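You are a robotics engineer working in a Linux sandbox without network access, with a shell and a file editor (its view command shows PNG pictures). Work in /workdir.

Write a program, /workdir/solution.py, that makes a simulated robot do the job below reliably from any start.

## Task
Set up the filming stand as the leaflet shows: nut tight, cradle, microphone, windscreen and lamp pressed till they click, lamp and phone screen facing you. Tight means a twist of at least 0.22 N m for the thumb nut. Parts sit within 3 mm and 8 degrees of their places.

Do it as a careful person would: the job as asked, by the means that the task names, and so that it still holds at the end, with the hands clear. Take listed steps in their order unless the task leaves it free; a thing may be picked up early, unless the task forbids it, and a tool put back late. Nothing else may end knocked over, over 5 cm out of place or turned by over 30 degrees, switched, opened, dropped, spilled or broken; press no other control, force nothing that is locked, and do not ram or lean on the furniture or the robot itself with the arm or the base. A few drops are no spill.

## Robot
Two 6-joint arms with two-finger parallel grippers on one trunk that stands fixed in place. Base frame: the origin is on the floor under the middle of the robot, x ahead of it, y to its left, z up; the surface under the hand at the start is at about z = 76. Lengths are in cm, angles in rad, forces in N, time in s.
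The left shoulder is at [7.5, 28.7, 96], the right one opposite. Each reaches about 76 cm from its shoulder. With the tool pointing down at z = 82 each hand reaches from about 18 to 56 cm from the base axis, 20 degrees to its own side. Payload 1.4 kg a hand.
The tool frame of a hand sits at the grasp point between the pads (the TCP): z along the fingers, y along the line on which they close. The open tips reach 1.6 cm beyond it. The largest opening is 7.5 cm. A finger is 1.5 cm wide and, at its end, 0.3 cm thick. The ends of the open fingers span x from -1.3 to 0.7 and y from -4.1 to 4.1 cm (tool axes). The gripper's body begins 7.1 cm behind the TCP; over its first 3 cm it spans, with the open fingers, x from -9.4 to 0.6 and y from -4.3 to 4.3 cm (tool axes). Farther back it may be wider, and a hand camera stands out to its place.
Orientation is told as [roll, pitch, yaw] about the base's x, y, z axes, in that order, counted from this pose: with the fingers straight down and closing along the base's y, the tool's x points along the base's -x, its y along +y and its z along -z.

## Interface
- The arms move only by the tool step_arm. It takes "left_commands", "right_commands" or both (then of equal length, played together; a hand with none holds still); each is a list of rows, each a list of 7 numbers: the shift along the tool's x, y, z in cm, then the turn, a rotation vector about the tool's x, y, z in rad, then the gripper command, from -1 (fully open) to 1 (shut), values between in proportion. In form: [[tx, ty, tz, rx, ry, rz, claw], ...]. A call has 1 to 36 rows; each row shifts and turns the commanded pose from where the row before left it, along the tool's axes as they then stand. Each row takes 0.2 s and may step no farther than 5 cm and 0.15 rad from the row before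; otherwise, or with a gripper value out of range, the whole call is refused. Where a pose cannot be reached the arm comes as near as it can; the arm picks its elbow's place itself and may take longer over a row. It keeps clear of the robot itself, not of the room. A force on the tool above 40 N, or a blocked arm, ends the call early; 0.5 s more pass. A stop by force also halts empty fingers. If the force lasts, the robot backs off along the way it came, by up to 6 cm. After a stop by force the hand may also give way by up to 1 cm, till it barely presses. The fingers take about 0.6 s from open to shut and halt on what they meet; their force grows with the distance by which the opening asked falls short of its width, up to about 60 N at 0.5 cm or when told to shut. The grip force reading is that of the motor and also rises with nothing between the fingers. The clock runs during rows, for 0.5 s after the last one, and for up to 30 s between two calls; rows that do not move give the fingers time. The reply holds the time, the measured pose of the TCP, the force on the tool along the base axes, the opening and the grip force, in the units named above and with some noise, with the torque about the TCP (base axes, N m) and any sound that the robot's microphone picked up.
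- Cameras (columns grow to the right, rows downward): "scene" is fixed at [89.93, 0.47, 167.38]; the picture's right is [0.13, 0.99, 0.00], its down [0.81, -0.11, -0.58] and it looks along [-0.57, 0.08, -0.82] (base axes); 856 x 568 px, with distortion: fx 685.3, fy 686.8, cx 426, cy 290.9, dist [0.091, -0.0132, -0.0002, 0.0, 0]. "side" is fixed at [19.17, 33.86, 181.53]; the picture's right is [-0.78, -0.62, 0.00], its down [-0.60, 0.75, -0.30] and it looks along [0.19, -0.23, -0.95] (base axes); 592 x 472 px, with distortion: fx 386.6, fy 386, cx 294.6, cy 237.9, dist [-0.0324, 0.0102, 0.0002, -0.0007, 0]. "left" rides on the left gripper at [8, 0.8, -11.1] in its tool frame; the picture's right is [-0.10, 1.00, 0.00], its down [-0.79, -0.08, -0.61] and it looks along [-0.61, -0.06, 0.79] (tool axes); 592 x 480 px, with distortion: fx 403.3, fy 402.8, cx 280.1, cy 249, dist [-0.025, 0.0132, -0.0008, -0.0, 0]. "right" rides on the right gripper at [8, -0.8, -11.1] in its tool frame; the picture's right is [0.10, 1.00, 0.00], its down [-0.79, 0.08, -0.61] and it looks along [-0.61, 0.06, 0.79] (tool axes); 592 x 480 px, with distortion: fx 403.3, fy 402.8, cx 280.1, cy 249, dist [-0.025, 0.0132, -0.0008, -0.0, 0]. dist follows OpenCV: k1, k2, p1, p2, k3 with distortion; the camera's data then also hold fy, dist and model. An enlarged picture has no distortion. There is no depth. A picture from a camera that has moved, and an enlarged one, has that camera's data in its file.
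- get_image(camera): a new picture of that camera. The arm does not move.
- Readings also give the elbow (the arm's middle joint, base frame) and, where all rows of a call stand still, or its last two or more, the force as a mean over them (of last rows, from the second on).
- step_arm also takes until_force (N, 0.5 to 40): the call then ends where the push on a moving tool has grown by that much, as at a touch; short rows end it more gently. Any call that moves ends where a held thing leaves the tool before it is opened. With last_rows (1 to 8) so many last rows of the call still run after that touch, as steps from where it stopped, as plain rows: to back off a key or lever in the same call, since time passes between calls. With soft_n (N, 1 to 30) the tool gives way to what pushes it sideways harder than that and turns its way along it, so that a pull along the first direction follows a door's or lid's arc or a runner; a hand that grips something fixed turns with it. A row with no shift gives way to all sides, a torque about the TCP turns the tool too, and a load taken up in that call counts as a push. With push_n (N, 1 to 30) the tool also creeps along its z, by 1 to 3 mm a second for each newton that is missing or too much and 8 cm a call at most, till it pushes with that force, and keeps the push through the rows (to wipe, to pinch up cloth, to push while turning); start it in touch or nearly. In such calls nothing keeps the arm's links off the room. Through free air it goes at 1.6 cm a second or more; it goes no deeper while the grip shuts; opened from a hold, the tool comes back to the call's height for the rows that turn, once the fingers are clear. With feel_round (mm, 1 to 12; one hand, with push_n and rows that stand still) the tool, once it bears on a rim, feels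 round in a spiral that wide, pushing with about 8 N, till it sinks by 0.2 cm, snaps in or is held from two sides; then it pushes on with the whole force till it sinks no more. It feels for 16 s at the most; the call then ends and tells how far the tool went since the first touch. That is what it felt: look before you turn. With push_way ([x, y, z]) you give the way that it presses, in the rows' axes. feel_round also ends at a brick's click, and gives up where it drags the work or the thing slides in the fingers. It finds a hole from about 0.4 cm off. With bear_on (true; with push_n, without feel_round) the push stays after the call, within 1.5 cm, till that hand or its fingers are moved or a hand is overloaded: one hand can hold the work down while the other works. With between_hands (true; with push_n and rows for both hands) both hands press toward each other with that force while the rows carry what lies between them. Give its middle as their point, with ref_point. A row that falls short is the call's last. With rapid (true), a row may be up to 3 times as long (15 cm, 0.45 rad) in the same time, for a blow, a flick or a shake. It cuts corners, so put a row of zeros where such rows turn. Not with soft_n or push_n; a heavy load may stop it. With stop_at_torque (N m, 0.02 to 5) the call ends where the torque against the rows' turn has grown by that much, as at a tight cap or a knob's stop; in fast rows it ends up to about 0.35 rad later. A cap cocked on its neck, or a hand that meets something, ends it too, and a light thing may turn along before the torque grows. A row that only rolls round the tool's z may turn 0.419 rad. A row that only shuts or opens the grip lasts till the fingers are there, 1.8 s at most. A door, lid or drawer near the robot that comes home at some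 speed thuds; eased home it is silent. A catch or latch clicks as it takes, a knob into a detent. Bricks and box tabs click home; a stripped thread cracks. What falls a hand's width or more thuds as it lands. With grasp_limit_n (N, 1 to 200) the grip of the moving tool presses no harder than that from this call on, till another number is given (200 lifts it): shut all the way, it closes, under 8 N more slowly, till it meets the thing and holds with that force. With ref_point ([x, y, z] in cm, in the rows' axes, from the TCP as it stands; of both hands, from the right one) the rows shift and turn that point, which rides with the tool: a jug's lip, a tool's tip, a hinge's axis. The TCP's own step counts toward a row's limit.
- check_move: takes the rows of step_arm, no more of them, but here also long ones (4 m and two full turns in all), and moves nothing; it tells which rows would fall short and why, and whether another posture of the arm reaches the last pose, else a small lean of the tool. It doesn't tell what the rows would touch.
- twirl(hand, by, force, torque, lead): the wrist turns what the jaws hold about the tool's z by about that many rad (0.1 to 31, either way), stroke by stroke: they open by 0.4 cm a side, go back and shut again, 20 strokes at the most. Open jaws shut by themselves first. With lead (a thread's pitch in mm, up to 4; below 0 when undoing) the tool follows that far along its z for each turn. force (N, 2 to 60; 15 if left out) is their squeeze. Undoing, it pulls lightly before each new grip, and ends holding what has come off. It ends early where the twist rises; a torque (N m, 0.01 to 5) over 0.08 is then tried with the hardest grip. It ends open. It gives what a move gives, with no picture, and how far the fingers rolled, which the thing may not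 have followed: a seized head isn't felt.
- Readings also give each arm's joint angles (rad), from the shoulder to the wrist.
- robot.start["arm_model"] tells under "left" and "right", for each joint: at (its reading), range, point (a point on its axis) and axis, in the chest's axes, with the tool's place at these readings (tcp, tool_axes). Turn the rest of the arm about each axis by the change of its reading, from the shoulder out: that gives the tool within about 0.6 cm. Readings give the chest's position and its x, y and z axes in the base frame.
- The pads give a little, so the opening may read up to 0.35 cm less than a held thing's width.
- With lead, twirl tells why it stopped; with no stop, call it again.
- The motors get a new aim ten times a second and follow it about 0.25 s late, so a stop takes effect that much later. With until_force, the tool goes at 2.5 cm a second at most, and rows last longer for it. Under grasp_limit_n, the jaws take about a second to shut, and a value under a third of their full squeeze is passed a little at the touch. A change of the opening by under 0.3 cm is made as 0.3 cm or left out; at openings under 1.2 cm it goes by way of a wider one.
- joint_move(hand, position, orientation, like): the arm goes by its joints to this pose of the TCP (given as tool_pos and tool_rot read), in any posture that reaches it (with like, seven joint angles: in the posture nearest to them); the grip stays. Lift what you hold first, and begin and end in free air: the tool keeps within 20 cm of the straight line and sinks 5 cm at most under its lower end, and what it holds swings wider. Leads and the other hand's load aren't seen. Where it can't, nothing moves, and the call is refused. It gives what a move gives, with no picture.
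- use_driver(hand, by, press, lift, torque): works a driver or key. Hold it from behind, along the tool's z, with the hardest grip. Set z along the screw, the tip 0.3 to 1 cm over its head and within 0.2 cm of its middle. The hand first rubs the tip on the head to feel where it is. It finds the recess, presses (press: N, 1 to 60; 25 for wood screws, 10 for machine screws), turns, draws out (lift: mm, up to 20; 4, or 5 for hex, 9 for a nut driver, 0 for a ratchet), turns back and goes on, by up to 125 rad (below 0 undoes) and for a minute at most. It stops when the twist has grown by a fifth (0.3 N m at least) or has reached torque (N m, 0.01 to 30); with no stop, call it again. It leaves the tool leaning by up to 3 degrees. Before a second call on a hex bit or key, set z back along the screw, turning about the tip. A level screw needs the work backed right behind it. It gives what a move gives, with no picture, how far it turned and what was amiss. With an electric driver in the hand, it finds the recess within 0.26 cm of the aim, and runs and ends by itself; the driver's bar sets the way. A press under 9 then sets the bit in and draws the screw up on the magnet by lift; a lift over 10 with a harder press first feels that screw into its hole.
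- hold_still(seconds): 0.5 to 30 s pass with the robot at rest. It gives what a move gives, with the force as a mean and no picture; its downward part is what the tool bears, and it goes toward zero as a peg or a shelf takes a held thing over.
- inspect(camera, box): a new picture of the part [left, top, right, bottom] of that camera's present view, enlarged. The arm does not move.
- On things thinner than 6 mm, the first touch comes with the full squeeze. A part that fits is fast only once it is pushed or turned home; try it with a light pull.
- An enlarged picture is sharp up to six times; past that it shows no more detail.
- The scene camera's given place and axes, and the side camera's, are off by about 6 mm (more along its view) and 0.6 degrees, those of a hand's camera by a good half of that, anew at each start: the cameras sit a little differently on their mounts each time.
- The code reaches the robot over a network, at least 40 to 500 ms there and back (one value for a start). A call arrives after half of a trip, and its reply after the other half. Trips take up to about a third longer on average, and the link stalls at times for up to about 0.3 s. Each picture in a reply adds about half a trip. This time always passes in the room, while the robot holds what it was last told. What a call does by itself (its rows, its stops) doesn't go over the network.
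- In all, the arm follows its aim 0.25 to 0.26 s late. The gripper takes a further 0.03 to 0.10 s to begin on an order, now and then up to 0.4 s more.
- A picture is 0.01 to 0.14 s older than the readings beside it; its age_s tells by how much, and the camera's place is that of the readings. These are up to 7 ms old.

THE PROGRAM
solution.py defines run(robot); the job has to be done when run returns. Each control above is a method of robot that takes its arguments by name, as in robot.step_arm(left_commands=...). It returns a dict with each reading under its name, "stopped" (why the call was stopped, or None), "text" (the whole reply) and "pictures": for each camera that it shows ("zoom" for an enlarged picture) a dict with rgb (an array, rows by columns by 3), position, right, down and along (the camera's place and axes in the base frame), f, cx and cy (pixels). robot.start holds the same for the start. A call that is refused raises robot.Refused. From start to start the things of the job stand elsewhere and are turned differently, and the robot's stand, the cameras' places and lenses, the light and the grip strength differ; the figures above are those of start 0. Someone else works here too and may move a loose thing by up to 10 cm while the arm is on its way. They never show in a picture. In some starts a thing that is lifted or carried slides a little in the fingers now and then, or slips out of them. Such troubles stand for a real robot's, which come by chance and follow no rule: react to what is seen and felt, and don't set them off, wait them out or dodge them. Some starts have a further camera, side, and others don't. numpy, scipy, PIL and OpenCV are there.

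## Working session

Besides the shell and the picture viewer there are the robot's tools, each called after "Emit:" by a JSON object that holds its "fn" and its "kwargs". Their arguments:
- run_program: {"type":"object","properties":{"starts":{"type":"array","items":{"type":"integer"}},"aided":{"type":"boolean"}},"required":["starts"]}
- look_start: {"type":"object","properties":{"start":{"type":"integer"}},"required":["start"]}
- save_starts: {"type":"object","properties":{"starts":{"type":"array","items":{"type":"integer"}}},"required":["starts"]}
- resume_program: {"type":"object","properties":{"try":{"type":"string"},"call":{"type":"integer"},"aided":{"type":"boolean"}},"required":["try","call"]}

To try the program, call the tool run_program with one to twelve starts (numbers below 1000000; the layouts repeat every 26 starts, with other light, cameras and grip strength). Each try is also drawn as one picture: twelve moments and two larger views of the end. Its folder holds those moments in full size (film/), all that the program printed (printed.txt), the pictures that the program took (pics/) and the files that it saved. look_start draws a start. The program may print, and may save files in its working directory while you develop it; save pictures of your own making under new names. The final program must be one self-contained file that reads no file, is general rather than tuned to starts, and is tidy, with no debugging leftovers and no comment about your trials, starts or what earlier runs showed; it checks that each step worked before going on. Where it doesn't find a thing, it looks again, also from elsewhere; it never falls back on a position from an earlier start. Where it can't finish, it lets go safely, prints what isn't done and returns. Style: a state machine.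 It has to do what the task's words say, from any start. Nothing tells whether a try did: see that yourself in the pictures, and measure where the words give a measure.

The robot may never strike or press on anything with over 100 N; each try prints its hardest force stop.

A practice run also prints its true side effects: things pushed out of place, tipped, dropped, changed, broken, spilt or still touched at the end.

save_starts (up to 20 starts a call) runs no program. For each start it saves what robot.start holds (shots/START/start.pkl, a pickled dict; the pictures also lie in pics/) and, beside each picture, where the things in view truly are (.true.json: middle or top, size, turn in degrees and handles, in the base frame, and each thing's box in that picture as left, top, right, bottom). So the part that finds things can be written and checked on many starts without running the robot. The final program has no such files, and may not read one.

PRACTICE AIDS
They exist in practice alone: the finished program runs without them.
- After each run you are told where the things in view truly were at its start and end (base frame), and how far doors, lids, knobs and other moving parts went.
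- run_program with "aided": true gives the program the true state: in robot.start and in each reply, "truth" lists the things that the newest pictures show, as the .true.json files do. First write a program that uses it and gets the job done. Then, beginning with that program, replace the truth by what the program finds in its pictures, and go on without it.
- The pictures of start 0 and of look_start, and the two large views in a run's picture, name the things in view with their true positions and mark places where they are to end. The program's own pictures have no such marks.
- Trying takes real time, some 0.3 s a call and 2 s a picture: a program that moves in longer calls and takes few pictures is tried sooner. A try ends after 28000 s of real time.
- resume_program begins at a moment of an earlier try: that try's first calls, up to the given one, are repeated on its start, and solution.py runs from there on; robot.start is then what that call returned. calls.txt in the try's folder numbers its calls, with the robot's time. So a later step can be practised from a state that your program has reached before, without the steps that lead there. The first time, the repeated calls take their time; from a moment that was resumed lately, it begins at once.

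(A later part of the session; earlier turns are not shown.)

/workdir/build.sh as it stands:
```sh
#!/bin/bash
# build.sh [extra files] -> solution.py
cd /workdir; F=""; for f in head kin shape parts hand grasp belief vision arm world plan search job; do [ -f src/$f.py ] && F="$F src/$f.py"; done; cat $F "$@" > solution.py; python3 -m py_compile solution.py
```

```bash
cd /workdir && sed -n 270,315p src/job.py && cat src/arm.py
```

```text
        arm.grip(0, 45)
        axis, gripped, twists, turned = pose(self.thing.position), arm.hand.T, [0.0], 0.0
        while len(twists) < 20 and turned > -room and np.mean(twists[-2:]) < TIGHT:
            wound = arm.winding(np.zeros(3), axis[:3, 3], -min(25 + 8 * len(twists), 52) * Z)
            arm.follow(arm.joints_for(axis @ turn(Z, turned - np.array([0.6, 1.2])) @ inv(axis) @ gripped), wound)
            turned = math.degrees(rotvec(arm.hand.T[:3, :3] @ gripped[:3, :3].T)[2])
            twists.append(arm.torque[2])
        arm.follow([arm.q], 0)
        return np.mean(twists[-2:]) >= TIGHT

    def skew(self, cameras):
        """Measures by how many degrees the bar is turned against the foot."""
        bar, foot = self.world.things['bar'], self.world.things['foot']
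        bar.loosen(0.02, [0.1, 0.1, 0.7], bar.T)
        self.world.look(cameras, bar.position, 14.0)
        return math.degrees((inv(foot.T) @ bar.T)[1, 0])

    def mount(self, step, degrees):
        """Takes a part to be home, but for its play."""
        thing, seats = self.world.things[step.part], self.seats(step)
        seat = seats[angle_between(seats, thing.T).argmin()]
        thing.put(self.bearer(step), seat).loosen(0.03, degrees, seat)

    def unsettle(self):
        """Allows for a touch having shifted whatever bears the seat."""
        for bearer in self.bearer(self.step).line()[:-1]:
            bearer.loosen([0.05, 0.05, 0], [0, 0, 0.4])

    # -------- states

    def survey(self):
        world = self.world
        pictures = world.robot.start['pictures']
        views = [View(pictures[name], world.lenses[name].camera) for name in world.fixed + list(HANDS)]
        if not world.find_board(views):
            raise Setback('the board is not in sight')
        for arm, view in zip(world.arms.values(), views[-2:]):
            world.learn(view, arm.fingers)
        for arm in world.arms.values():
            self.park(arm)
        Search(world, [world.things[name] for name in LOOSE]).run()
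        shadow = cKDTree(bar_shadow(world))
        gaps = {thing.name: shadow.query(apply(thing.T, thing.shape.cloud)[:, :2])[0].min() for thing in world.known()}
        self.shaded = [step for step in STEPS[2:6] if gaps.get(step.part, NEVER) < 2.5]
        return self.plan



# ---------------------------------------------------------------- moving the arms

class Setback(Exception):
    """A step went wrong in a way that another try may mend."""


class Arm:
    """One arm. Its joints are springs with friction, so each aim is led by the lag that its joint will show."""
    STIFFNESS = np.array([8000, 8000, 8000, 1000, 1000, 1000])  # N cm / rad
    MOST_WOUND = 0.55  # rad; beyond this the arm counts as blocked

    def __init__(self, robot, belief, sounds, side):
        start = robot.start
        self.robot, self.belief, self.side, self.sign = robot, belief, side, 1 if side == 'left' else -1
        self.chain = Chain(start['arm_model'][side], np.array(start['chest position']))
        self.aim = self.read_pose(start)
        mount = inv(self.aim) @ camera_pose(start['pictures'][side])
        self.base = Frame(belief, 'base').loosen(0.1, 0.05, pose(self.chain.points[0]))
        self.flange = Flange(belief, self.base, self.chain, [0.7, 0.7, 0.7, 1.8, 1.8, 2.5])
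        self.hand = Frame(belief, 'palm', self.flange, shape=palm_shape(mount), blur=0.3)
        self.camera = Frame(belief, side, self.hand, mount).loosen(0.25, 0.2)
        self.fingers = [Frame(belief, 'finger', self.hand, shape=finger_shape(s), blur=0.03) for s in (1, -1)]
        self.links = [Frame(belief, 'link', self.base, shape=shape, blur=0.5) for shape in link_shapes(self.chain)]
        self.bodies = [self.hand, *self.fingers, *self.links]
        self.pedestal = Shape(2.0).solid(rod(self.chain.points[0] - 6 * Z, self.chain.points[1], 4.0))
        self.lens = Lens(start['pictures'][side], self.camera)
        self.lag = np.radians([[0, 0.28], [0.12, 0.58], [-0.35, 0.55], [0.15, 0.45], [0.05, 0.33], [0, 0.38]])  # sag, friction
        self.lag_doubt = np.tile(np.diag(np.radians([0.3, 0.15]) ** 2), (6, 1, 1))
        self.claw, self.load, self.sounds = -1.0, np.zeros(6), sounds
        self.weight, self.centre = 0.0, np.zeros(3)  # of what the hand bears
        self.partner = None
        self.read(start)

    @property
    def q(self):
        return self.flange.reading

    def read_pose(self, reply):
        return pose(reply[self.side + '_tool_pos'], Rotation.from_euler('xyz', reply[self.side + '_tool_rot']).as_matrix() @ TOOL_DOWN)

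    def read(self, reply):
        """Takes in a reply's readings; the farther the arm went, the less its last sighting counts."""
        q = self.chain.inverse(self.read_pose(reply))
        moved = length(q - self.q)
        self.flange.reading, self.width = q, reply[self.side + '_grip_width']
        self.force, self.torque = np.array(reply[self.side + '_wrist_force']), np.array(reply[self.side + '_ft_torque'])
        keep = math.exp(-moved / 0.6 - 0.03 * (moved > 0.001))
        self.hand.value = between(np.eye(4), self.hand.value, keep)
        self.hand.fade(keep)
        self.hand.loosen(0.1 * math.sqrt(1 - keep ** 2), 0.3 * math.sqrt(1 - keep ** 2))
        self.lag_doubt += np.diag([0.004, 0.001]) ** 2 * moved + np.diag([0.0003, 0.0001]) ** 2
        for finger, s in zip(self.fingers, (1, -1)):
            finger.value = pose(Y * s * self.width / 2)
        for link, T in zip(self.links, self.chain.links(q + self.flange.value)[1:]):
            link.value = T
        self.belief.refresh()

    def joints_for(self, T):
        """The readings at which the hand truly has this pose."""
        return self.chain.inverse(inv(self.base.T) @ T @ inv(self.hand.value)) - self.flange.value

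    def pose_at(self, q):
        return self.base.T @ self.chain.forward(q + self.flange.value) @ self.hand.value

    def placed(self, q, width):
        """Palm, fingers and links for a stack of readings: each a shape, its poses and the margin that it needs."""
        hand, links = self.pose_at(q), self.base.T @ self.chain.links(q + self.flange.value)
        fingers = [(f.shape, hand @ pose(np.multiply.outer(s * width / 2, Y)), 0.0) for f, s in zip(self.fingers, (1, -1))]
        return [(self.hand.shape, hand, 0.5), *fingers, *[(link.shape, links[:, k + 1], 0.8) for k, link in enumerate(self.links)]]

    def room(self, q, width, obstacles, most, held=None):
        """How far the arm and what it holds keep from obstacles, and from its own upper links, at a stack of readings."""
        palm, _, _, upper, forearm, _ = bodies = self.placed(q, width)
        load = [(held.shape, palm[1] @ held.value, 0.0)] if held else []
        pairs = (bodies + load, obstacles), (bodies[:3] + load, [upper, (self.pedestal, pose(), 0.8)]), (load, [forearm])
        return np.min([clearance(moving, others, most) for moving, others in pairs if moving], 0)

    def obstacles(self, q, width):
        return [(shape, poses[0], margin + 0.5) for shape, poses, margin in self.placed(q[None], width)]

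    @staticmethod
    def sweep(change):
        """About how far the hand's parts move for a change of the joints."""
        return length(change * [50, 50, 45, 25, 22, 13])

    def send(self, aims, **options):
        """Plays these commanded poses."""
        for first in range(0, len(aims), 36):
            chunk = aims[first:first + 36]
            steps = inv(np.array([self.aim, *chunk[:-1]])) @ chunk
            rows = np.c_[steps[:, :3, 3], rotvec(steps[:, :3, :3]), np.full(len(steps), self.claw)]
            reply = self.robot.step_arm(**{self.side + '_commands': rows.tolist()}, **options)
            self.read(reply)
            if length(self.partner.chain.inverse(self.partner.read_pose(reply)) - self.partner.q) > 0.005:
                self.partner.read(reply)
            self.aim = chunk[-1]
            self.sounds.update(re.findall('click|pop', str(reply.get('heard')).replace('snap', 'click')))
            if reply['stopped'] or 'out of reach' in reply['text']:
                self.partner.anchor(reply)
                self.anchor(reply)
                raise Setback(reply['stopped'] or f'the {self.side} hand fell short')

    def anchor(self, reply):
        """After a call that was cut short, makes the place where the arm stands its commanded pose."""
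        self.aim, self.load = self.read_pose(reply), np.zeros(6)
        with contextlib.suppress(self.robot.Refused):
            self.read(self.robot.joint_move(hand=self.side, position=reply[self.side + '_tool_pos'],
                                            orientation=reply[self.side + '_tool_rot'], like=reply[self.side + '_joint angles']))

    def droop(self, q, centre):
        """How far the joints give for each newton that the hand bears at a point of its frame."""
        wrench = np.concatenate(np.broadcast_arrays(Z, np.cross(apply(self.chain.forward(q), centre), Z)), -1)
        return (wrench[..., None, :] @ self.chain.twists(q))[..., 0, :] / self.STIFFNESS

    def take_weight(self, weight, centre):
        """Winds the joints up for a weight at a point, or unwinds them, so that the hand stays where it is."""
        change, self.centre = weight - self.weight, apply(inv(self.hand.T), centre)
        given = change * self.droop(self.q, self.centre)
        if abs(change) > 0.6:
            self.follow([self.q] * 3, np.outer([1 / 3, 2 / 3, 1], given))
            self.load = np.zeros(6)
        self.weight = weight
        self.belief.covariance[self.flange.slot, self.flange.slot] += np.diag(0.3 * given) ** 2
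        self.lag_doubt[:, 0, 0] += (0.2 * given) ** 2

    def follow(self, path, load=None):
        """Follows a path of readings; load is how far the joints are to be wound up against a contact."""
        (sag, friction), droops = self.lag.T, self.weight * self.droop(np.array([self.q, *path]), self.centre)
        before, anchor, last = self.q, self.q, self.chain.inverse(self.aim)
        lead, commands = np.clip(last - self.q - sag - droops[0] - self.load, -friction - 0.004, friction + 0.004), []
        for target, droop, wound in zip(path, droops[1:], np.broadcast_to(0 if load is None else load, np.shape(path))):
            way = np.sign(target - anchor) * (np.abs(target - anchor) > 0.0006)
            least = np.where(np.abs(target - before) < 0.006, np.maximum(friction, way * lead), friction)
            lead, anchor = np.where(way, way * least, lead), np.where(way, target, anchor)
            command = target + sag + droop + lead + wound
            command = np.clip(command, self.chain.limits[:, 0] + 0.01, self.chain.limits[:, 1] - 0.01)
            A, B = self.chain.forward(np.array([last, command]))
            pieces = 1 + int(max(length(A[:3, 3] - B[:3, 3]) / 4.5, angle_between(A, B) / 7.8))
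            commands.extend(np.linspace(last, command, pieces + 1)[1:])
            last = command
        asked, self.load = np.sign(lead) * (anchor - before) * (not self.load.any()), wound
        self.send(self.chain.forward(np.array(commands + [last])))
        if load is None:
            for j in np.flatnonzero(np.maximum(asked, np.sign(lead) * (self.q - before)) > 0.008):
                row = np.array([1, np.sign(lead[j])])
                gain = self.lag_doubt[j] @ row / (row @ self.lag_doubt[j] @ row + 0.002 ** 2)
                self.lag[j] += gain * np.clip(last[j] - self.q[j] - droop[j] - row @ self.lag[j], -0.02, 0.02)
                self.lag_doubt[j] -= np.outer(gain, row @ self.lag_doubt[j])
            self.lag[:, 1] = np.clip(self.lag[:, 1], 0.002, 0.025)

    def travel(self, vias):
        """Goes through these joint angles, easing in and out at each."""
        path = [self.q]
        for via in vias:
            rows = 3 + int(max(self.sweep(via - path[-1]) / 3.2, np.abs(via - path[-1]).max() / 0.085))
            path.extend(path[-1] + np.outer(1 - np.cos(np.linspace(0, math.pi, rows + 1)[1:]), via - path[-1]) / 2)
        self.follow(np.array(path[1:]))

    def winding(self, force, point, torque=(0, 0, 0)):
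        """How far the joints have to be wound up to put this force on a point, and this torque (N cm)."""
        return self.flange.twists().T @ np.r_[force, np.cross(point, force) + torque] / self.STIFFNESS

    def line(self, T, pace=1.0):
        """The readings on a straight way of the hand, with at most this many cm to a row."""
        rows = 1 + int(max(length(T[:3, 3] - self.hand.position), angle_between(T, self.hand.T) / 4) / pace)
        return self.joints_for(between(self.hand.T, T, np.arange(1, rows + 1) / rows))

    def settle(self, T, point=None, within=(0.08, 0.08, 0.2), degrees=1.2, tries=4):
        """Nudges the hand to a pose, till a point that rides with it (by default the TCP) is this near its place.

        A joint never stops just where it should, so each nudge uses only those joints that are worth that scatter."""
        local = np.zeros(3) if point is None else apply(inv(self.hand.T), point)
        scale = 1 / np.r_[np.broadcast_to(within, 3), np.radians([degrees] * 3)]
        for left in range(tries, -1, -1):
            here = apply(self.hand.T, local)
            error = scale * np.r_[apply(T, local) - here, rotvec(T[:3, :3] @ self.hand.T[:3, :3].T)]
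            if length(error) < 1 or not left:
                return length(error) < 1
            if length(error / scale * [1, 1, 1, 10, 10, 10]) > 0.6:
                self.follow(self.line(T, 0.7))
                continue
            effects = scale[:, None] * (adjoint(pose(-here)) @ self.flange.twists())
            choices = []
            for joints in itertools.product((0, 1), repeat=6):
                A = effects * joints
                step = np.linalg.solve(A.T @ A + 2000 * np.eye(6), A.T @ error)
                choices.append((length(error - A @ step) ** 2 + 2000 * step @ step + (A * A).sum() * 0.002 ** 2, step))
            self.follow([self.q + min(choices[1:], key=lambda choice: choice[0])[1]])

    def grip(self, width, force=None):
        self.claw = float(np.clip(1 - 2 * width / OPEN, -1, 1))
        self.send(np.array([self.aim] * (3 if force else 2)), **({'grasp_limit_n': force} if force else {}))
```

```bash
cd /workdir && cat src/grasp.py src/plan.py
```

```text
# ---------------------------------------------------------------- the leaflet's steps, and how each part can be held

Grasp = namedtuple('Grasp', 'T width cost depth slack', defaults=[3.5, 0.0])  # T is the tool's pose in the part's frame
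Step = namedtuple('Step', 'part on seat turns entry snug sway squeeze fasten weight lift', defaults=[None, 0.0, 1.2])
LYING = turn(Y, 90)
RESTS = dict(remote=pose(), nut=pose(), windscreen=pose(),
             cradle=pose([-1.58, 0, 0.795]) @ LYING, microphone=pose([-2.0, 0, 1.03]) @ LYING)
STEPS = [  # seat on the part that bears it; turns that look alike; heights at which it meets and binds; tilt allowed
    Step('remote', 'foot', pose(RING), 1, 0.4, 0.22, 6, squeeze=20),
    Step('bar', 'foot', pose(POST + 6.07 * Z), 1, 5.33, 0.0, 18, squeeze=60, weight=2.0),
    Step('nut', 'foot', pose(POST + 7.05 * Z), 24, 4.35, 1.05, 6, squeeze=20, fasten='tighten'),
    Step('cradle', 'bar', pose([0, -13.47, 1]), 2, 0.85, 0.58, 6, squeeze=45, fasten='press', weight=0.3),
    Step('microphone', 'bar', pose([0, 10.5, 1]), 24, 0.85, 0.5, 6, squeeze=45, fasten='press', weight=0.4),
    Step('windscreen', 'microphone', pose(4.02 * Z), 24, 2.25, 0.9, 7, squeeze=12, fasten='press'),
    Step('phone', 'cradle', pose(0.6 * Z), 1, 2.56, 0.0, 6, squeeze=40, weight=1.7, lift=3.4),
    Step('lamp', 'foot', pose(POST + 9.25 * Z), 1, 2.15, 0.9, 6, squeeze=50, fasten='press', weight=1.6, lift=3.4)]
LEANS = (-30, -15, 0, 12, 24, 34, 44)


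def pinch(point, heading, lean, roll=0.0, deep=1.0):
    """The tool's pose with a point between its pads, this deep from their tips."""
    return tool_pose(point, heading, lean, roll) @ pose([0.1 + 0.3 * max(deep - 0.6, 0), 0, deep - 1.66])


def low_pinch(point, heading, lean, deep=0.6, tilt=0.0, width=0.0):
    """A pinch above a point, with the lower fingertip down at its height; tilt leans the hand toward one finger."""
    tilted, T = pose(point) @ turn(Z, heading) @ turn(X, tilt), pinch((0, 0, 0), 0, lean, deep=deep)
    tips = np.vstack([(FINGER.reshape(-1, 3) + Y * (width / 2 + 0.6)) * [1, side, 1] for side in (1, -1)])
    return tilted @ pose((point[2] - apply(tilted @ T, tips)[:, 2].min()) / tilted[2, 2] * Z) @ T


def lean_cost(lean):
    return (max(lean - 20, 0) / 35) ** 2 + (min(lean, 0) / 35) ** 2


def remote_grasps():
    for heading, lean, tilt in itertools.product(range(0, 360, 15), LEANS, (0, -10, 10)):
        way, slant = turn(Z, heading)[:2, 1], abs(heading % 180 - 90)
        across = (EGG - [0, 0.45]) @ way
        point, width = [*([0, 0.45] + way * (across.max() + across.min()) / 2), 0.2 if slant or tilt else 0.6], np.ptp(across)
        cost = lean_cost(lean) + 5 * bool(slant or tilt) + 2 * math.sin(math.radians(2 * slant)) + 0.2 * abs(tilt)
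        T = low_pinch(point, heading, lean, 0.45, tilt, width)
        yield Grasp(T, width, cost)
        yield Grasp(half_turn(Y, 0.585 * Z) @ T, width, cost + 5)


def round_grasps(width, height, floor, middle, endwise):
    """From above, from the side and, for a part that has tipped over, at these headings across its ends."""
    for heading, lean in itertools.product(range(0, 360, 15), LEANS):
        yield Grasp(low_pinch([0, 0, floor], heading, lean, 0.7), width, lean_cost(lean))
    for heading, lean, side in itertools.product((0, 180), range(55, 131, 15), (1, -1)):
        yield Grasp(pinch([0, 0, middle], heading, side * lean, deep=0.7), width, 4.0)
    for heading, lean, side in itertools.product(endwise, LEANS, (1, -1)):
        yield Grasp(pose(height / 2 * Z) @ inv(LYING) @ pinch((0, 0, 0), side * heading, lean, deep=0.7), height, 5 + lean_cost(lean))


def bar_grasps():
    for y, heading, lean in itertools.product((-5, -2.5, 0, 2.5), (90, -90), LEANS):
        cost = lean_cost(lean) + 0.1 * abs(y + 1)
        yield Grasp(pinch([0, y, 0.5], heading, lean), 3.0, cost)
        for over, tilt in itertools.product((0, 180), (0, -28, 28)):
            low = pose(0.5 * Z) @ turn(Y, over + tilt) @ low_pinch([0, y, -0.9 if tilt else -0.3], heading, lean)
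            yield Grasp(low, 3.0 + 0.1 * bool(tilt), cost + (5 if over or tilt else 3))
    for y, heading, roll in itertools.product((-9, -6, -3.5, 3.5, 6), (-40, -20, 0, 20, 40, 160, 180, 200), (90, -90)):
        yield Grasp(pinch([0, y, 0.5], heading, 90, roll, 1.2), 1.0, 0.5 + 0.1 * abs(y + 1) + 3 * (heading > 90))


def cradle_grasps():
    lying = inv(RESTS['cradle'])
    for y, heading, lean in itertools.product((-3.7, -3.35, -1.9, 1.9, 3.35, 3.7), (90, -90), LEANS):
        yield Grasp(lying @ low_pinch([0, y, 0.25], heading, lean), 3.16, lean_cost(lean) + 0.03 * y * y + 2 * (abs(y) > 3.5))
    for y, heading, lean, tilt in itertools.product((-2.2, 2.2), (90, -90), (0, 24), (-16, 16)):
        yield Grasp(lying @ low_pinch([0, y, 0.2], heading, lean, tilt=tilt, width=3.5), 3.5, 6.0)
    for y, heading, lean in itertools.product((-2.6, 0, 2.6), (90, -90), range(-165, 181, 15)):
        yield Grasp(pinch([0, y, 1.9], heading, lean), 1.59, 0.4 * abs(y) + 5 * (abs(lean) > 90))


def microphone_grasps():
    """Across its body and, where it lies in a tight place, askew or by its head or its plug."""
    lying = inv(RESTS['microphone'])
    for x, heading, lean in itertools.product((-0.6, 0.6, 1.4), (0, 180), (-40, *LEANS)):
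        yield Grasp(lying @ low_pinch([x, 0, 0.22], heading, lean, 0.8), 2.06, 0.5 * lean_cost(lean) + 0.3 * abs(x))
    for x, heading, lean, tilt in itertools.product((-0.6, 1.0), (0, 180), (-20, 0, 24), (-18, 18)):
        yield Grasp(lying @ pose(1.03 * Z) @ turn(X, tilt) @ pose(-1.03 * Z) @ low_pinch([x, 0, 0.66], heading, lean, 0.5),
                    2.06, 3.0, slack=0.15)
    for (x, width), heading, askew, lean in itertools.product(((-1.4, 2.06), (0.6, 2.06), (3.2, 1.6)), (0, 180), range(-44, 45, 22), (-20, 0, 24, 44)):
        width = (width + 1.4 * math.sin(math.radians(abs(askew)))) / math.cos(math.radians(askew))
        yield Grasp(lying @ low_pinch([x, 0, 0.22], heading + askew, lean, 0.8), width, 5 + 0.3 * abs(x) + (askew / 22) ** 2)


def phone_grasps():
    points = [(y, z) for y in (-1.6, 1.6) for z in (3.0, 7.3, 10.3)] + [(0, 12.4)]
    for (y, z), heading, lean in itertools.product(points, (90, -90), range(-150, 181, 20)):
        yield Grasp(pinch([0, y, z], heading, lean, deep=1.5), 0.8, 0.1 * math.hypot(y, z - 7.3))
    for z, heading, lean in itertools.product((5.0, 7.3, 10.0, 12.5), (0, 180), range(-130, 131, 20)):
        yield Grasp(pinch([0, 0, z], heading, lean), 7.2, 2.0 + 0.1 * abs(z - 7.3))
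    for z, side, heading, lean in itertools.product((2.4, 5.0, 7.3, 9.6, 12.2), (90, -90), (0, 180), LEANS):
        cost = 4.0 + lean_cost(lean) + 0.06 * (z - 7.3) ** 2
        yield Grasp(pose(z * Z) @ turn(Y, side) @ low_pinch([0, 0, -0.22], heading, lean), 7.2, cost)


def lamp_grasps():
    for hour in (0, 1, 2, 3, 4, 5, 7, 8, 9, 10, 11):
        dial, cost = pose(11.35 * Z) @ turn(X, 30 * hour), 5.5 * math.sin(hour * math.pi / 6) ** 2
        for heading, lean in itertools.product((90, -90), range(-60, 61, 15)):
            yield Grasp(dial @ pinch([0, 0, 6.8], heading, lean, deep=1.2), 2.02, min(2 * cost, 5.5) + 0.3)
        for heading, roll in itertools.product(range(-50, 51, 10), (90, -90)):
            front = dial @ pinch([0, 0, 6.75], heading, 90, roll, 0.6) @ pose(0.5 * X)
            yield Grasp(front, 2.5, cost + 0.5 + (heading / 60) ** 2)
            if heading in (-20, 0, 20):
                yield Grasp(turn(Z, 180) @ front, 2.5, 6.0)


GRASPS = dict(remote=remote_grasps, bar=bar_grasps, nut=lambda: round_grasps(3.46, 1.52, 0.3, 0.9, [90]),
              cradle=cradle_grasps, microphone=microphone_grasps, windscreen=lambda: round_grasps(3.4, 4.0, 0.6, 1.5, [45, 90, 135]),
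              phone=phone_grasps, lamp=lamp_grasps)


# ---------------------------------------------------------------- planning

Hold = namedtuple('Hold', 'arm grasp')
Move = namedtuple('Move', 'hold goal aloft onward')  # who holds the part, where it is to go, and the move after that
PLAY = 1.4  # how much wider than a part the fingers open
FIRM = 27  # the hardest push on a part that is to click (N)
MAKESHIFT, NEVER = 5.0, 1000.0  # costs: of grasps that only serve to get a part out of a tight place; of what cannot be done


def backed(T, by):
    return T @ pose(-np.multiply.outer(by, Z))


def raised(T, by):
    return pose(np.multiply.outer(by, Z)) @ T


def tight_cost(gap, least, ample):
    return NEVER if gap < least else 2 * max(1 - gap / ample, 0) ** 2


def reach_costs(holds, poses, rise):
    """How near its limits the arm comes with each hold (rows) at each pose of the part (columns)."""
    costs = np.zeros((len(holds), len(poses)), np.float32)
    for k, (arm, grasp) in enumerate(holds):
        tool = poses @ grasp.T
        q = arm.joints_for(np.array([tool, backed(tool, grasp.depth), raised(tool, rise)]))
        margin = (arm.chain.margin(q) + [[0], [0.04], [0.02]]).min(0)
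        costs[k] = np.where((margin > 0.07 - 0.1 * grasp.slack) & (np.ptp(q, axis=0).max(-1) < 0.9), 0.25 / np.maximum(margin, 0.07), NEVER)
    return costs


def contact_cost(world, hold, thing, T, rise, play=PLAY):
    """How tight it is to hold a part at a pose, to raise it from there, and to come and go with open fingers."""
    (arm, grasp), obstacles = hold, world.obstacles([thing])
    poses = np.concatenate([backed(T @ grasp.T, grasp.depth * np.array([0, 0.5, 1])), raised(T @ grasp.T, rise * np.array([0.5, 1]))])
    q, widths = arm.joints_for(poses), np.minimum(grasp.width + play * np.array([1, 1, 1, 0, 0]), OPEN)
    palm, *bodies = arm.placed(q, widths)
    return (tight_cost(clearance(bodies[:2], obstacles, 0.4).min(), 0.1 - grasp.slack, 0.4)
            + tight_cost(clearance([palm] + bodies[2:], obstacles, 1.2).min(), 0.05 - grasp.slack, 1.2)
            + tight_cost(arm.room(q, widths, [], 1.2).min(), 0.0, 1.2))


def handover_cost(world, thing, giver, taker, T):
    """How tight it is for one hand to take a part from the other at a pose."""
    gaps = []
    for (arm, grasp), (other, grip) in ((giver, taker), (taker, giver)):
        q, width = arm.joints_for(backed(T @ grasp.T, grasp.depth * np.array([0, 0.5, 1]))), min(grasp.width + PLAY, OPEN)
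        bodies = arm.placed(q, width)
        gaps.append(clearance(bodies, other.obstacles(other.joints_for(T @ grip.T), grip.width), 2.0).min())
        if gaps[-1] < 0.3:
            return NEVER
        gaps.append(clearance(bodies + [(thing.shape, np.array([T] * 3), 0.0)], world.obstacles([thing]), 4.0).min() - 2)
        gaps += [clearance(bodies[3:], [(thing.shape, T, 0.0)], 2.0).min(), arm.room(q, width, [], 2.0).min()]
    return tight_cost(min(gaps), 0.3, 2.0)


def crowding(holds):
    """For each pair of holds on a part in the air, how much the hands are in each other's way."""
    balls = np.array([[0, 0, 0.8, 1.0], [-1.5, 0, -2.5, 2.4], [-4, 0, -8, 6.0], [8, 0, -12, 2.2], [-4.4, 0, -17, 5]])
    middles = apply(np.array([hold.grasp.T for hold in holds]), balls[:, :3])
    gaps = functools.reduce(np.minimum, (length(middles[:, None, a] - middles[None, :, b]) - balls[a, 3] - balls[b, 3]
                                         for a, b in itertools.product(range(len(balls)), repeat=2)))
    sides = np.array([hold.arm.sign for hold in holds])
    return np.where((gaps > 0.8) & (sides[:, None] != sides), 2 + 2 / np.maximum(gaps, 0.8), NEVER)


def usable_grasps(thing, arm):
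    """The grasps of a part with which the hand itself keeps off it, each with the way that the fingers go in."""
    usable, part, depths = [], [(thing.shape, np.eye(4), 0.0)], np.arange(2.5, 8.1, 0.5)
    for grasp in GRASPS[thing.name]():
        poses = backed(grasp.T, np.array([0, 2.0]))
        fingers = [(f.shape, poses @ pose(Y * s * (grasp.width / 2 + 0.6)), 0.0) for f, s in zip(arm.fingers, (1, -1))]
        if clearance(fingers + [(arm.hand.shape, poses, 0.5)], part, 0.5).min() > 0.15:
            poses = backed(grasp.T, depths)
            gaps = clearance([(arm.fingers[0].shape, poses @ pose(Y * y), 0.0) for y in (0, -0.3)], part, 1.5)
            usable.append(grasp._replace(depth=depths[np.argmax((gaps > 1.2) | (depths > 7.9))]))
    return usable


def bar_shadow(world):
    """Points of the board that the mounted bar stands over."""
    return apply(world.things['foot'].T @ STEPS[1].seat, world.things['bar'].shape.cloud)[:, :2]


def resting_places(world, thing):
    """Free places on the board at which a part can be set down; one that has tipped over may stay on its side."""
    if thing.name not in RESTS:
        return np.zeros((0, 4, 4))
    spots = world.board.T @ pose(np.mgrid[-11:9.1:4, -34:34.1:4, 0:1].reshape(3, -1).T)
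    taken = np.vstack([apply(other.T, other.shape.cloud) for other in world.known() if other is not thing])
    free = cKDTree(taken[taken[:, 2] > world.board.position[2] + 0.5, :2]).query(spots[:, :2, 3])[0]
    free = np.minimum(free, cKDTree(bar_shadow(world)).query(spots[:, :2, 3])[0] - 2)
    on_foot = (np.abs(apply(inv(world.things['foot'].T), spots[:, :3, 3])[:, :2]) < [6, 10]).all(1)
    spots = spots[(free > thing.shape.half.max() + 2) & ~on_foot]
    spots = spots[np.argsort(np.abs(spots[:, 1, 3]))[:20]]
    rests = [RESTS[thing.name]]
    if thing.name in ROUND and thing.T[2, 2] < 0.8 < rests[0][2, 2]:
        rests.append(pose(thing.shape.half[0] * Z) @ LYING @ pose(-thing.shape.middle))
    return (spots[:, None] @ np.concatenate([headings(thing, rest)[::2] @ rest for rest in rests])).reshape(-1, 4, 4)


def meeting_places(thing):
    """Poses in the air before the robot at which a part can change hands."""
    middles = np.random.default_rng(0).uniform([30, -10, 92], [46, 10, 108], (600, 3))
    return pose(middles, Rotation.random(len(middles), random_state=0).as_matrix()) @ pose(-thing.shape.middle)


class Route:
    """The cheapest chain of holds from where a part is to one of its seats.

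    Reach is tabled for all holds at once; clearance is costly, so it is added only along the chain that is ahead."""

    def __init__(self, world, step, grasps, seats, shunned):
        self.world, self.thing, self.seats = world, world.things[step.part], seats
        self.lift, self.rise = step.lift, step.entry + 1.5
        holds = [Hold(arm, grasp) for arm in world.arms.values() for grasp in grasps]
        self.holder = world.holder(self.thing)
        if self.holder:
            held = inv(self.thing.value)
            like = min(grasps, key=lambda g: length(g.T[:3, 3] - held[:3, 3]) + angle_between(g.T, held) / 20)
            holds.append(Hold(self.holder, like._replace(T=held, slack=0.4)))
            first = np.r_[np.full(len(holds) - 1, NEVER), 0]
        else:
            first = reach_costs(holds, self.thing.T[None], self.lift)[:, 0]
        kept = [k for k, hold in enumerate(holds) if first[k] < NEVER or hold.grasp.cost < MAKESHIFT]
        self.holds, self.first = [holds[k] for k in kept], first[kept]
        self.shunned, tried = shunned, [move.hold for move in shunned]
        self.own = np.array([grasp.cost + 1.5 * sum(arm is other and angle_between(grasp.T, like.T) < 20 for other, like in tried)
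                             for arm, grasp in self.holds])
        self.last = reach_costs(self.holds, seats, self.rise)
        for k, (arm, grasp) in enumerate(self.holds):
            self.last[k] += NEVER * (grasp.cost >= MAKESHIFT and step.seat is not None)
            if step.fasten == 'press':
                give = np.abs(arm.droop(arm.joints_for(seats @ grasp.T), inv(grasp.T)[:3, 3])).max(-1)
                self.last[k] += 60 * give + 0.4 * np.maximum(FIRM - arm.MOST_WOUND / give, 0)
        self.passing, self.checked, self.chosen = None, set(), {}

    def table_passages(self):
        rests, meetings = resting_places(self.world, self.thing), meeting_places(self.thing)
        self.stations, self.crowding = np.concatenate([rests, meetings]), crowding(self.holds)
        self.aloft = np.arange(len(self.stations)) >= len(rests)
        self.through = np.c_[reach_costs(self.holds, rests, self.lift), reach_costs(self.holds, meetings, 0.0)]
        for move in self.shunned:
            self.through += length(self.stations[:, :3, 3] - move.goal[:3, 3]) < 5
        on_board, in_air = ([(part + row).min(1, initial=NEVER) for row in part] for part in np.hsplit(self.through, [len(rests)]))
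        self.passing = 4 + np.minimum(on_board, in_air + self.crowding)

    def check(self, table, index, cost):
        """Adds a test's result to a table's entry, once; tells whether it was there already."""
        if (id(table), index) in self.checked:
            return True
        self.checked.add((id(table), index))
        table[index] += cost()
        return False

    def passage(self, i, j):
        """Chooses where the part passes from one hold to the next; gives what that costs beyond the table's figure."""
        costs = lambda: self.through[i] + self.through[j] + self.aloft * self.crowding[i, j]
        best = NEVER
        for m in np.argsort(costs())[:8]:
            if costs()[m] < best - 0.5:
                extra = handover_cost(self.world, self.thing, self.holds[i], self.holds[j], self.stations[m]) if self.aloft[m] else 0
                for k in () if self.aloft[m] else (i, j):
                    self.check(self.through, (k, m), lambda: contact_cost(self.world, self.holds[k], self.thing, self.stations[m], self.lift))
                if costs()[m] + extra < best:
                    best, self.chosen[i, j] = costs()[m] + extra, m
        return max(4 + best - self.passing[i, j], 0)

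    def cheapest(self):
        """The cheapest chain by the tables as they stand, and its cost."""
        value = end = self.own + self.last.min(1)
        choices = []
        for _ in range(0 if self.passing is None else 2):
            onward = self.own[:, None] + self.passing + value
            choices.insert(0, np.where(end <= onward.min(1), -1, onward.argmin(1)))
            value = np.minimum(end, onward.min(1))
        chain = [int(np.argmin(self.first + value))]
        for choice in choices:
            if choice[chain[-1]] < 0:
                break
            chain.append(int(choice[chain[-1]]))
        return chain, (self.first + value).min()

    def solve(self):
        world, thing, holds = self.world, self.thing, self.holds
        while True:
            chain, cost = self.cheapest()
            a, z, pairs = chain[0], chain[-1], list(zip(chain, chain[1:]))
            seat = int(self.last[z].argmin())
            if self.passing is None and cost > 11:
                self.table_passages()
            elif cost >= NEVER:
                return None
            elif (self.check(self.first, a, lambda: 0 if self.holder else contact_cost(world, holds[a], thing, thing.T, self.lift))
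                  and self.check(self.last, (z, seat), lambda: contact_cost(world, holds[z], thing, self.seats[seat], self.rise, 0.8))
                  and all(self.check(self.passing, pair, lambda: self.passage(*pair)) for pair in pairs)):
                move = Move(holds[z], self.seats[seat], False, None)
                for i, j in pairs[::-1]:
                    move = Move(holds[i], self.stations[self.chosen[i, j]], self.aloft[self.chosen[i, j]], move)
                return move


def widest_stroke(world, nut):
    """The hold and the headings, clockwise, over which a hand can turn the nut the farthest."""
    angles, strokes = np.arange(210, -211, -5), []
    for arm, lean in itertools.product(world.arms.values(), (0, 12, 24, 34, 44, 54)):
        grasp = Grasp(low_pinch([0, 0, 0.5], 0, lean, 0.7), 3.46, 0.0, 5.0)
        tools = pose(nut.position) @ turn(Z, angles) @ grasp.T
        q = arm.joints_for(np.array([tools, raised(tools, -1.0), backed(tools, grasp.depth)]))
        good = (arm.chain.margin(q).min(0) > 0.12) & np.r_[False, np.abs(np.diff(q[0], axis=0)).max(1) < 0.3]
        if good.any():
            good[good] = arm.room(q[0, good], grasp.width + PLAY, world.obstacles([nut]), 0.3) > 0.1
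        strokes += [(Hold(arm, grasp), angles[a:b]) for a, b in np.flatnonzero(np.diff(np.r_[0, good, 0])).reshape(-1, 2)]
    if not strokes:
        raise Setback('no hand can turn it')
    return max(strokes, key=lambda stroke: len(stroke[1]))


def end_hold(world, bar):
    """The best hold near an end of the mounted bar."""
    holds = [Hold(arm, Grasp(pose([0, y, 0.5]) @ turn(Y, -tilt) @ pinch((0, 0, 0), heading, lean, deep=0.7), 3.1,
                             lean_cost(lean) + 0.06 * tilt - 0.3 * abs(y), 4.5))
             for arm, y, heading, lean, tilt in itertools.product(world.arms.values(), (-14, -11, 10), (90, -90), LEANS, (0, 18, 30))]
    costs = 3 * reach_costs(holds, bar.T[None], 0.0)[:, 0] + [contact_cost(world, hold, bar, bar.T, 0.0) for hold in holds]
    if costs.min() >= NEVER:
        raise Setback('no hand can square the bar')
    return holds[np.argmin(costs + [hold.grasp.cost for hold in holds])]


def touches_behind(cloud, way):
    """Stacks of poses in which the shut fingertips stand behind a part that is to go this way."""
    postures = np.array([turn(Z, heading) @ turn(X, tilt) @ pinch((0, 0, 0), 0, lean, deep=0.0) for heading, lean, tilt
                         in itertools.product(range(-90, 91, 15), LEANS[2:], (0, -22, 22, -40, 40, -55, 55))])
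    postures = raised(postures, cloud[:, 2].min() + 0.35 * np.ptp(cloud[:, 2]) - apply(postures, FINGER[-1])[..., 2].min(1))
    along, across = cloud @ way, cloud @ np.cross(Z, way)
    for share, gap in itertools.product((0, -1, 1), (1.0, 2.0)):
        line = across.mean() + share * max(np.ptp(across) / 2 - 1.0, 0)
        yield pose((along[np.abs(across - line) < 1].min() - gap) * way + line * np.cross(Z, way)) @ postures


def roomiest_shove(world, thing):
    """The move of the shut fingertips that shoves a lying part toward where it has the most room round it."""
    part, obstacles, shifts = (thing.shape, thing.T, 0.0), world.obstacles([thing]), at_height(circle(5.0, 12), 0)
    cloud, taken = apply(thing.T, thing.shape.cloud), np.vstack([apply(T, other.cloud) for other, T, _ in obstacles])
    gaps = cKDTree(taken[taken[:, 2] > cloud[:, 2].min() + 0.5, :2]).query((cloud + 0.8 * shifts[:, None])[..., :2])[0]
    shifts = shifts[np.argsort(0.08 * length((cloud.mean(0) + shifts - apply(world.board.T, -6 * X)) * [1, 0.4, 0]) - np.minimum(gaps, 2.5).mean(1))[:8]]
    free = clearance([(thing.shape, pose(share * shifts + 0.4 * Z) @ thing.T, 0.0) for share in (0.3, 0.7)], obstacles, 0.0) > -0.3
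    for shift in shifts[free & (np.ptp(cloud[:, 2]) < 4.5)]:
        for tools, arm in itertools.product(touches_behind(cloud, unit(shift)), world.arms.values()):
            q = arm.joints_for(np.array([backed(tools, 3), tools, pose(shift / 2) @ tools, pose(shift) @ tools, pose(shift) @ backed(tools, 3)]))
            good = np.flatnonzero((arm.chain.margin(q).min(0) > 0.05) & (np.ptp(q, axis=0).max(-1) < 0.9))
            for k, row in enumerate(q):
                good = good[arm.room(row[good], 0.0, obstacles + [part] * (k < 2), 0.1) > 0.05] if len(good) else good
            if len(good):
                tool = tools[good[tools[good, 2, 2].argmin()]]
                return Move(Hold(arm, Grasp(inv(thing.T) @ tool, 0.0, 0.0)), pose(shift) @ thing.T, False, None)


def lookout(world, arm, points):
    """A pose, well clear of all else, from which a hand sees the most of these points between its open fingers."""
    tips = np.mgrid[22:47:4, 12:49:6, 90:107:4].reshape(3, -1).T * [1, arm.sign, 1]
    way, other = points.mean(0) - tips, arm.partner
    poses = tool_pose(tips, np.degrees(np.arctan2(way[:, 1], way[:, 0])), 52 + np.degrees(np.arcsin(unit(way)[:, 2])))
    poses = poses[(arm.chain.margin(arm.joints_for(poses)) > 0.15) & (length(way) > 21)]
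    q, eyes = arm.joints_for(poses), (poses @ arm.camera.value)[:, :3, 3]
    obstacles = world.obstacles() + other.obstacles(other.q, other.width)
    hidden = [np.any([shape.hides(apply(inv(T), eye), apply(inv(T), points)) for shape, T, _ in obstacles], 0).mean() for eye in eyes]
    across = length(np.cross(unit(eyes - points.mean(0)), unit(world.lenses['scene'].camera.position - points.mean(0))))
    room = arm.room(q, OPEN, obstacles, 7.0)
    return poses[np.argmax((1 - np.array(hidden)) * (1 + across) + room / 4 - arm.sweep(q - arm.q) / 300)]


def free_way(world, arm, goal):
    """Joint angles to pass through on a free way to a goal, with what the hand holds."""
    held, other = next((thing for thing in world.known() if thing.parent is arm.hand), None), arm.partner
    obstacles = world.obstacles([held]) + other.obstacles(other.q, other.width)

    def gaps(q):
        return arm.room(q, arm.width, obstacles, 2.3, held)

    def free(a, b):
        q = np.linspace(a, b, 3 + int(arm.sweep(b - a) / 2.5))
        needed = np.minimum((allowed + 0.15 * arm.sweep(q[:, None] - ends)).min(1), ample)
        return all((gaps(q[k::3]) >= needed[k::3]).all() for k in (1, 0, 2))

    def shortened(path):
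        for share, side in ((1, 1), (0.5, 1), (0.5, -1), (0.25, 1), (0.25, -1)):
            for i in range(len(path) - 2, 0, -1):
                via = path[i] + share * (path[i + side] - path[i])
                if free(via, path[i - side]):
                    path[i:i + 1] = [via] * (share < 1)
        return path

    ends = np.array([arm.q, goal])
    allowed, ample = gaps(ends) - 0.25, 2.0
    if free(*ends):
        return [goal]
    rng, trees = world.rng, ([[ends[0]]], [[ends[1]]])
    for k in range(800):
        grown, opposite, ample = trees[k % 2], trees[1 - k % 2], np.clip(2.4 - k / 150, 0.7, 2.0)
        branch = grown[rng.integers(len(grown))]
        toward = branch[-1] + rng.uniform(0, 0.4) * rng.integers(2) * (opposite[0][0] - branch[-1])
        shift = rng.normal([-4, 0, 6], [6, 6, 5]) * rng.uniform(0.3, 1.3) * [1, 1, rng.random() > 0.25]
        via = arm.joints_for(pose(shift) @ arm.pose_at(toward)) + rng.integers(2) * rng.normal(0, 0.002 * min(k, 150), 6)
        via = np.clip(via, *(arm.chain.limits + [0.12, -0.12]).T)
        if arm.chain.margin(via) < 0.05 or not free(branch[-1], via):
            continue
        grown.append(branch + [via])
        for rest in sorted(opposite, key=lambda b: arm.sweep(b[-1] - via))[:2]:
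            if free(via, rest[-1]):
                return shortened((grown[-1] + rest[::-1])[::1 if k % 2 == 0 else -1])[1:]
    raise Setback(f'the {arm.side} arm has no free way')
```

```bash
cd /workdir && ./build.sh && wc solution.py && tail -5 solution.py && grep -n "open(\|import " solution.py && ls runs | tail -3 && ls shots | tr '\n' ' '
```

```text
  2493  16029 136021 solution.py


def run(robot):
    job = Job(robot)
    job.run(job.survey)
7:import contextlib
8:import copy
9:import functools
10:import itertools
11:import math
12:import re
13:from collections import Counter, namedtuple
15:import cv2
16:import numpy as np
17:from scipy.spatial import ConvexHull, cKDTree
18:from scipy.spatial.transform import Rotation
058_start165
059_start164
060_start164
0 1 10 11 12 13 14 15 16 17 18 19 2 20 21 22 23 24 25 3 4 5 6 7 8 9 
```

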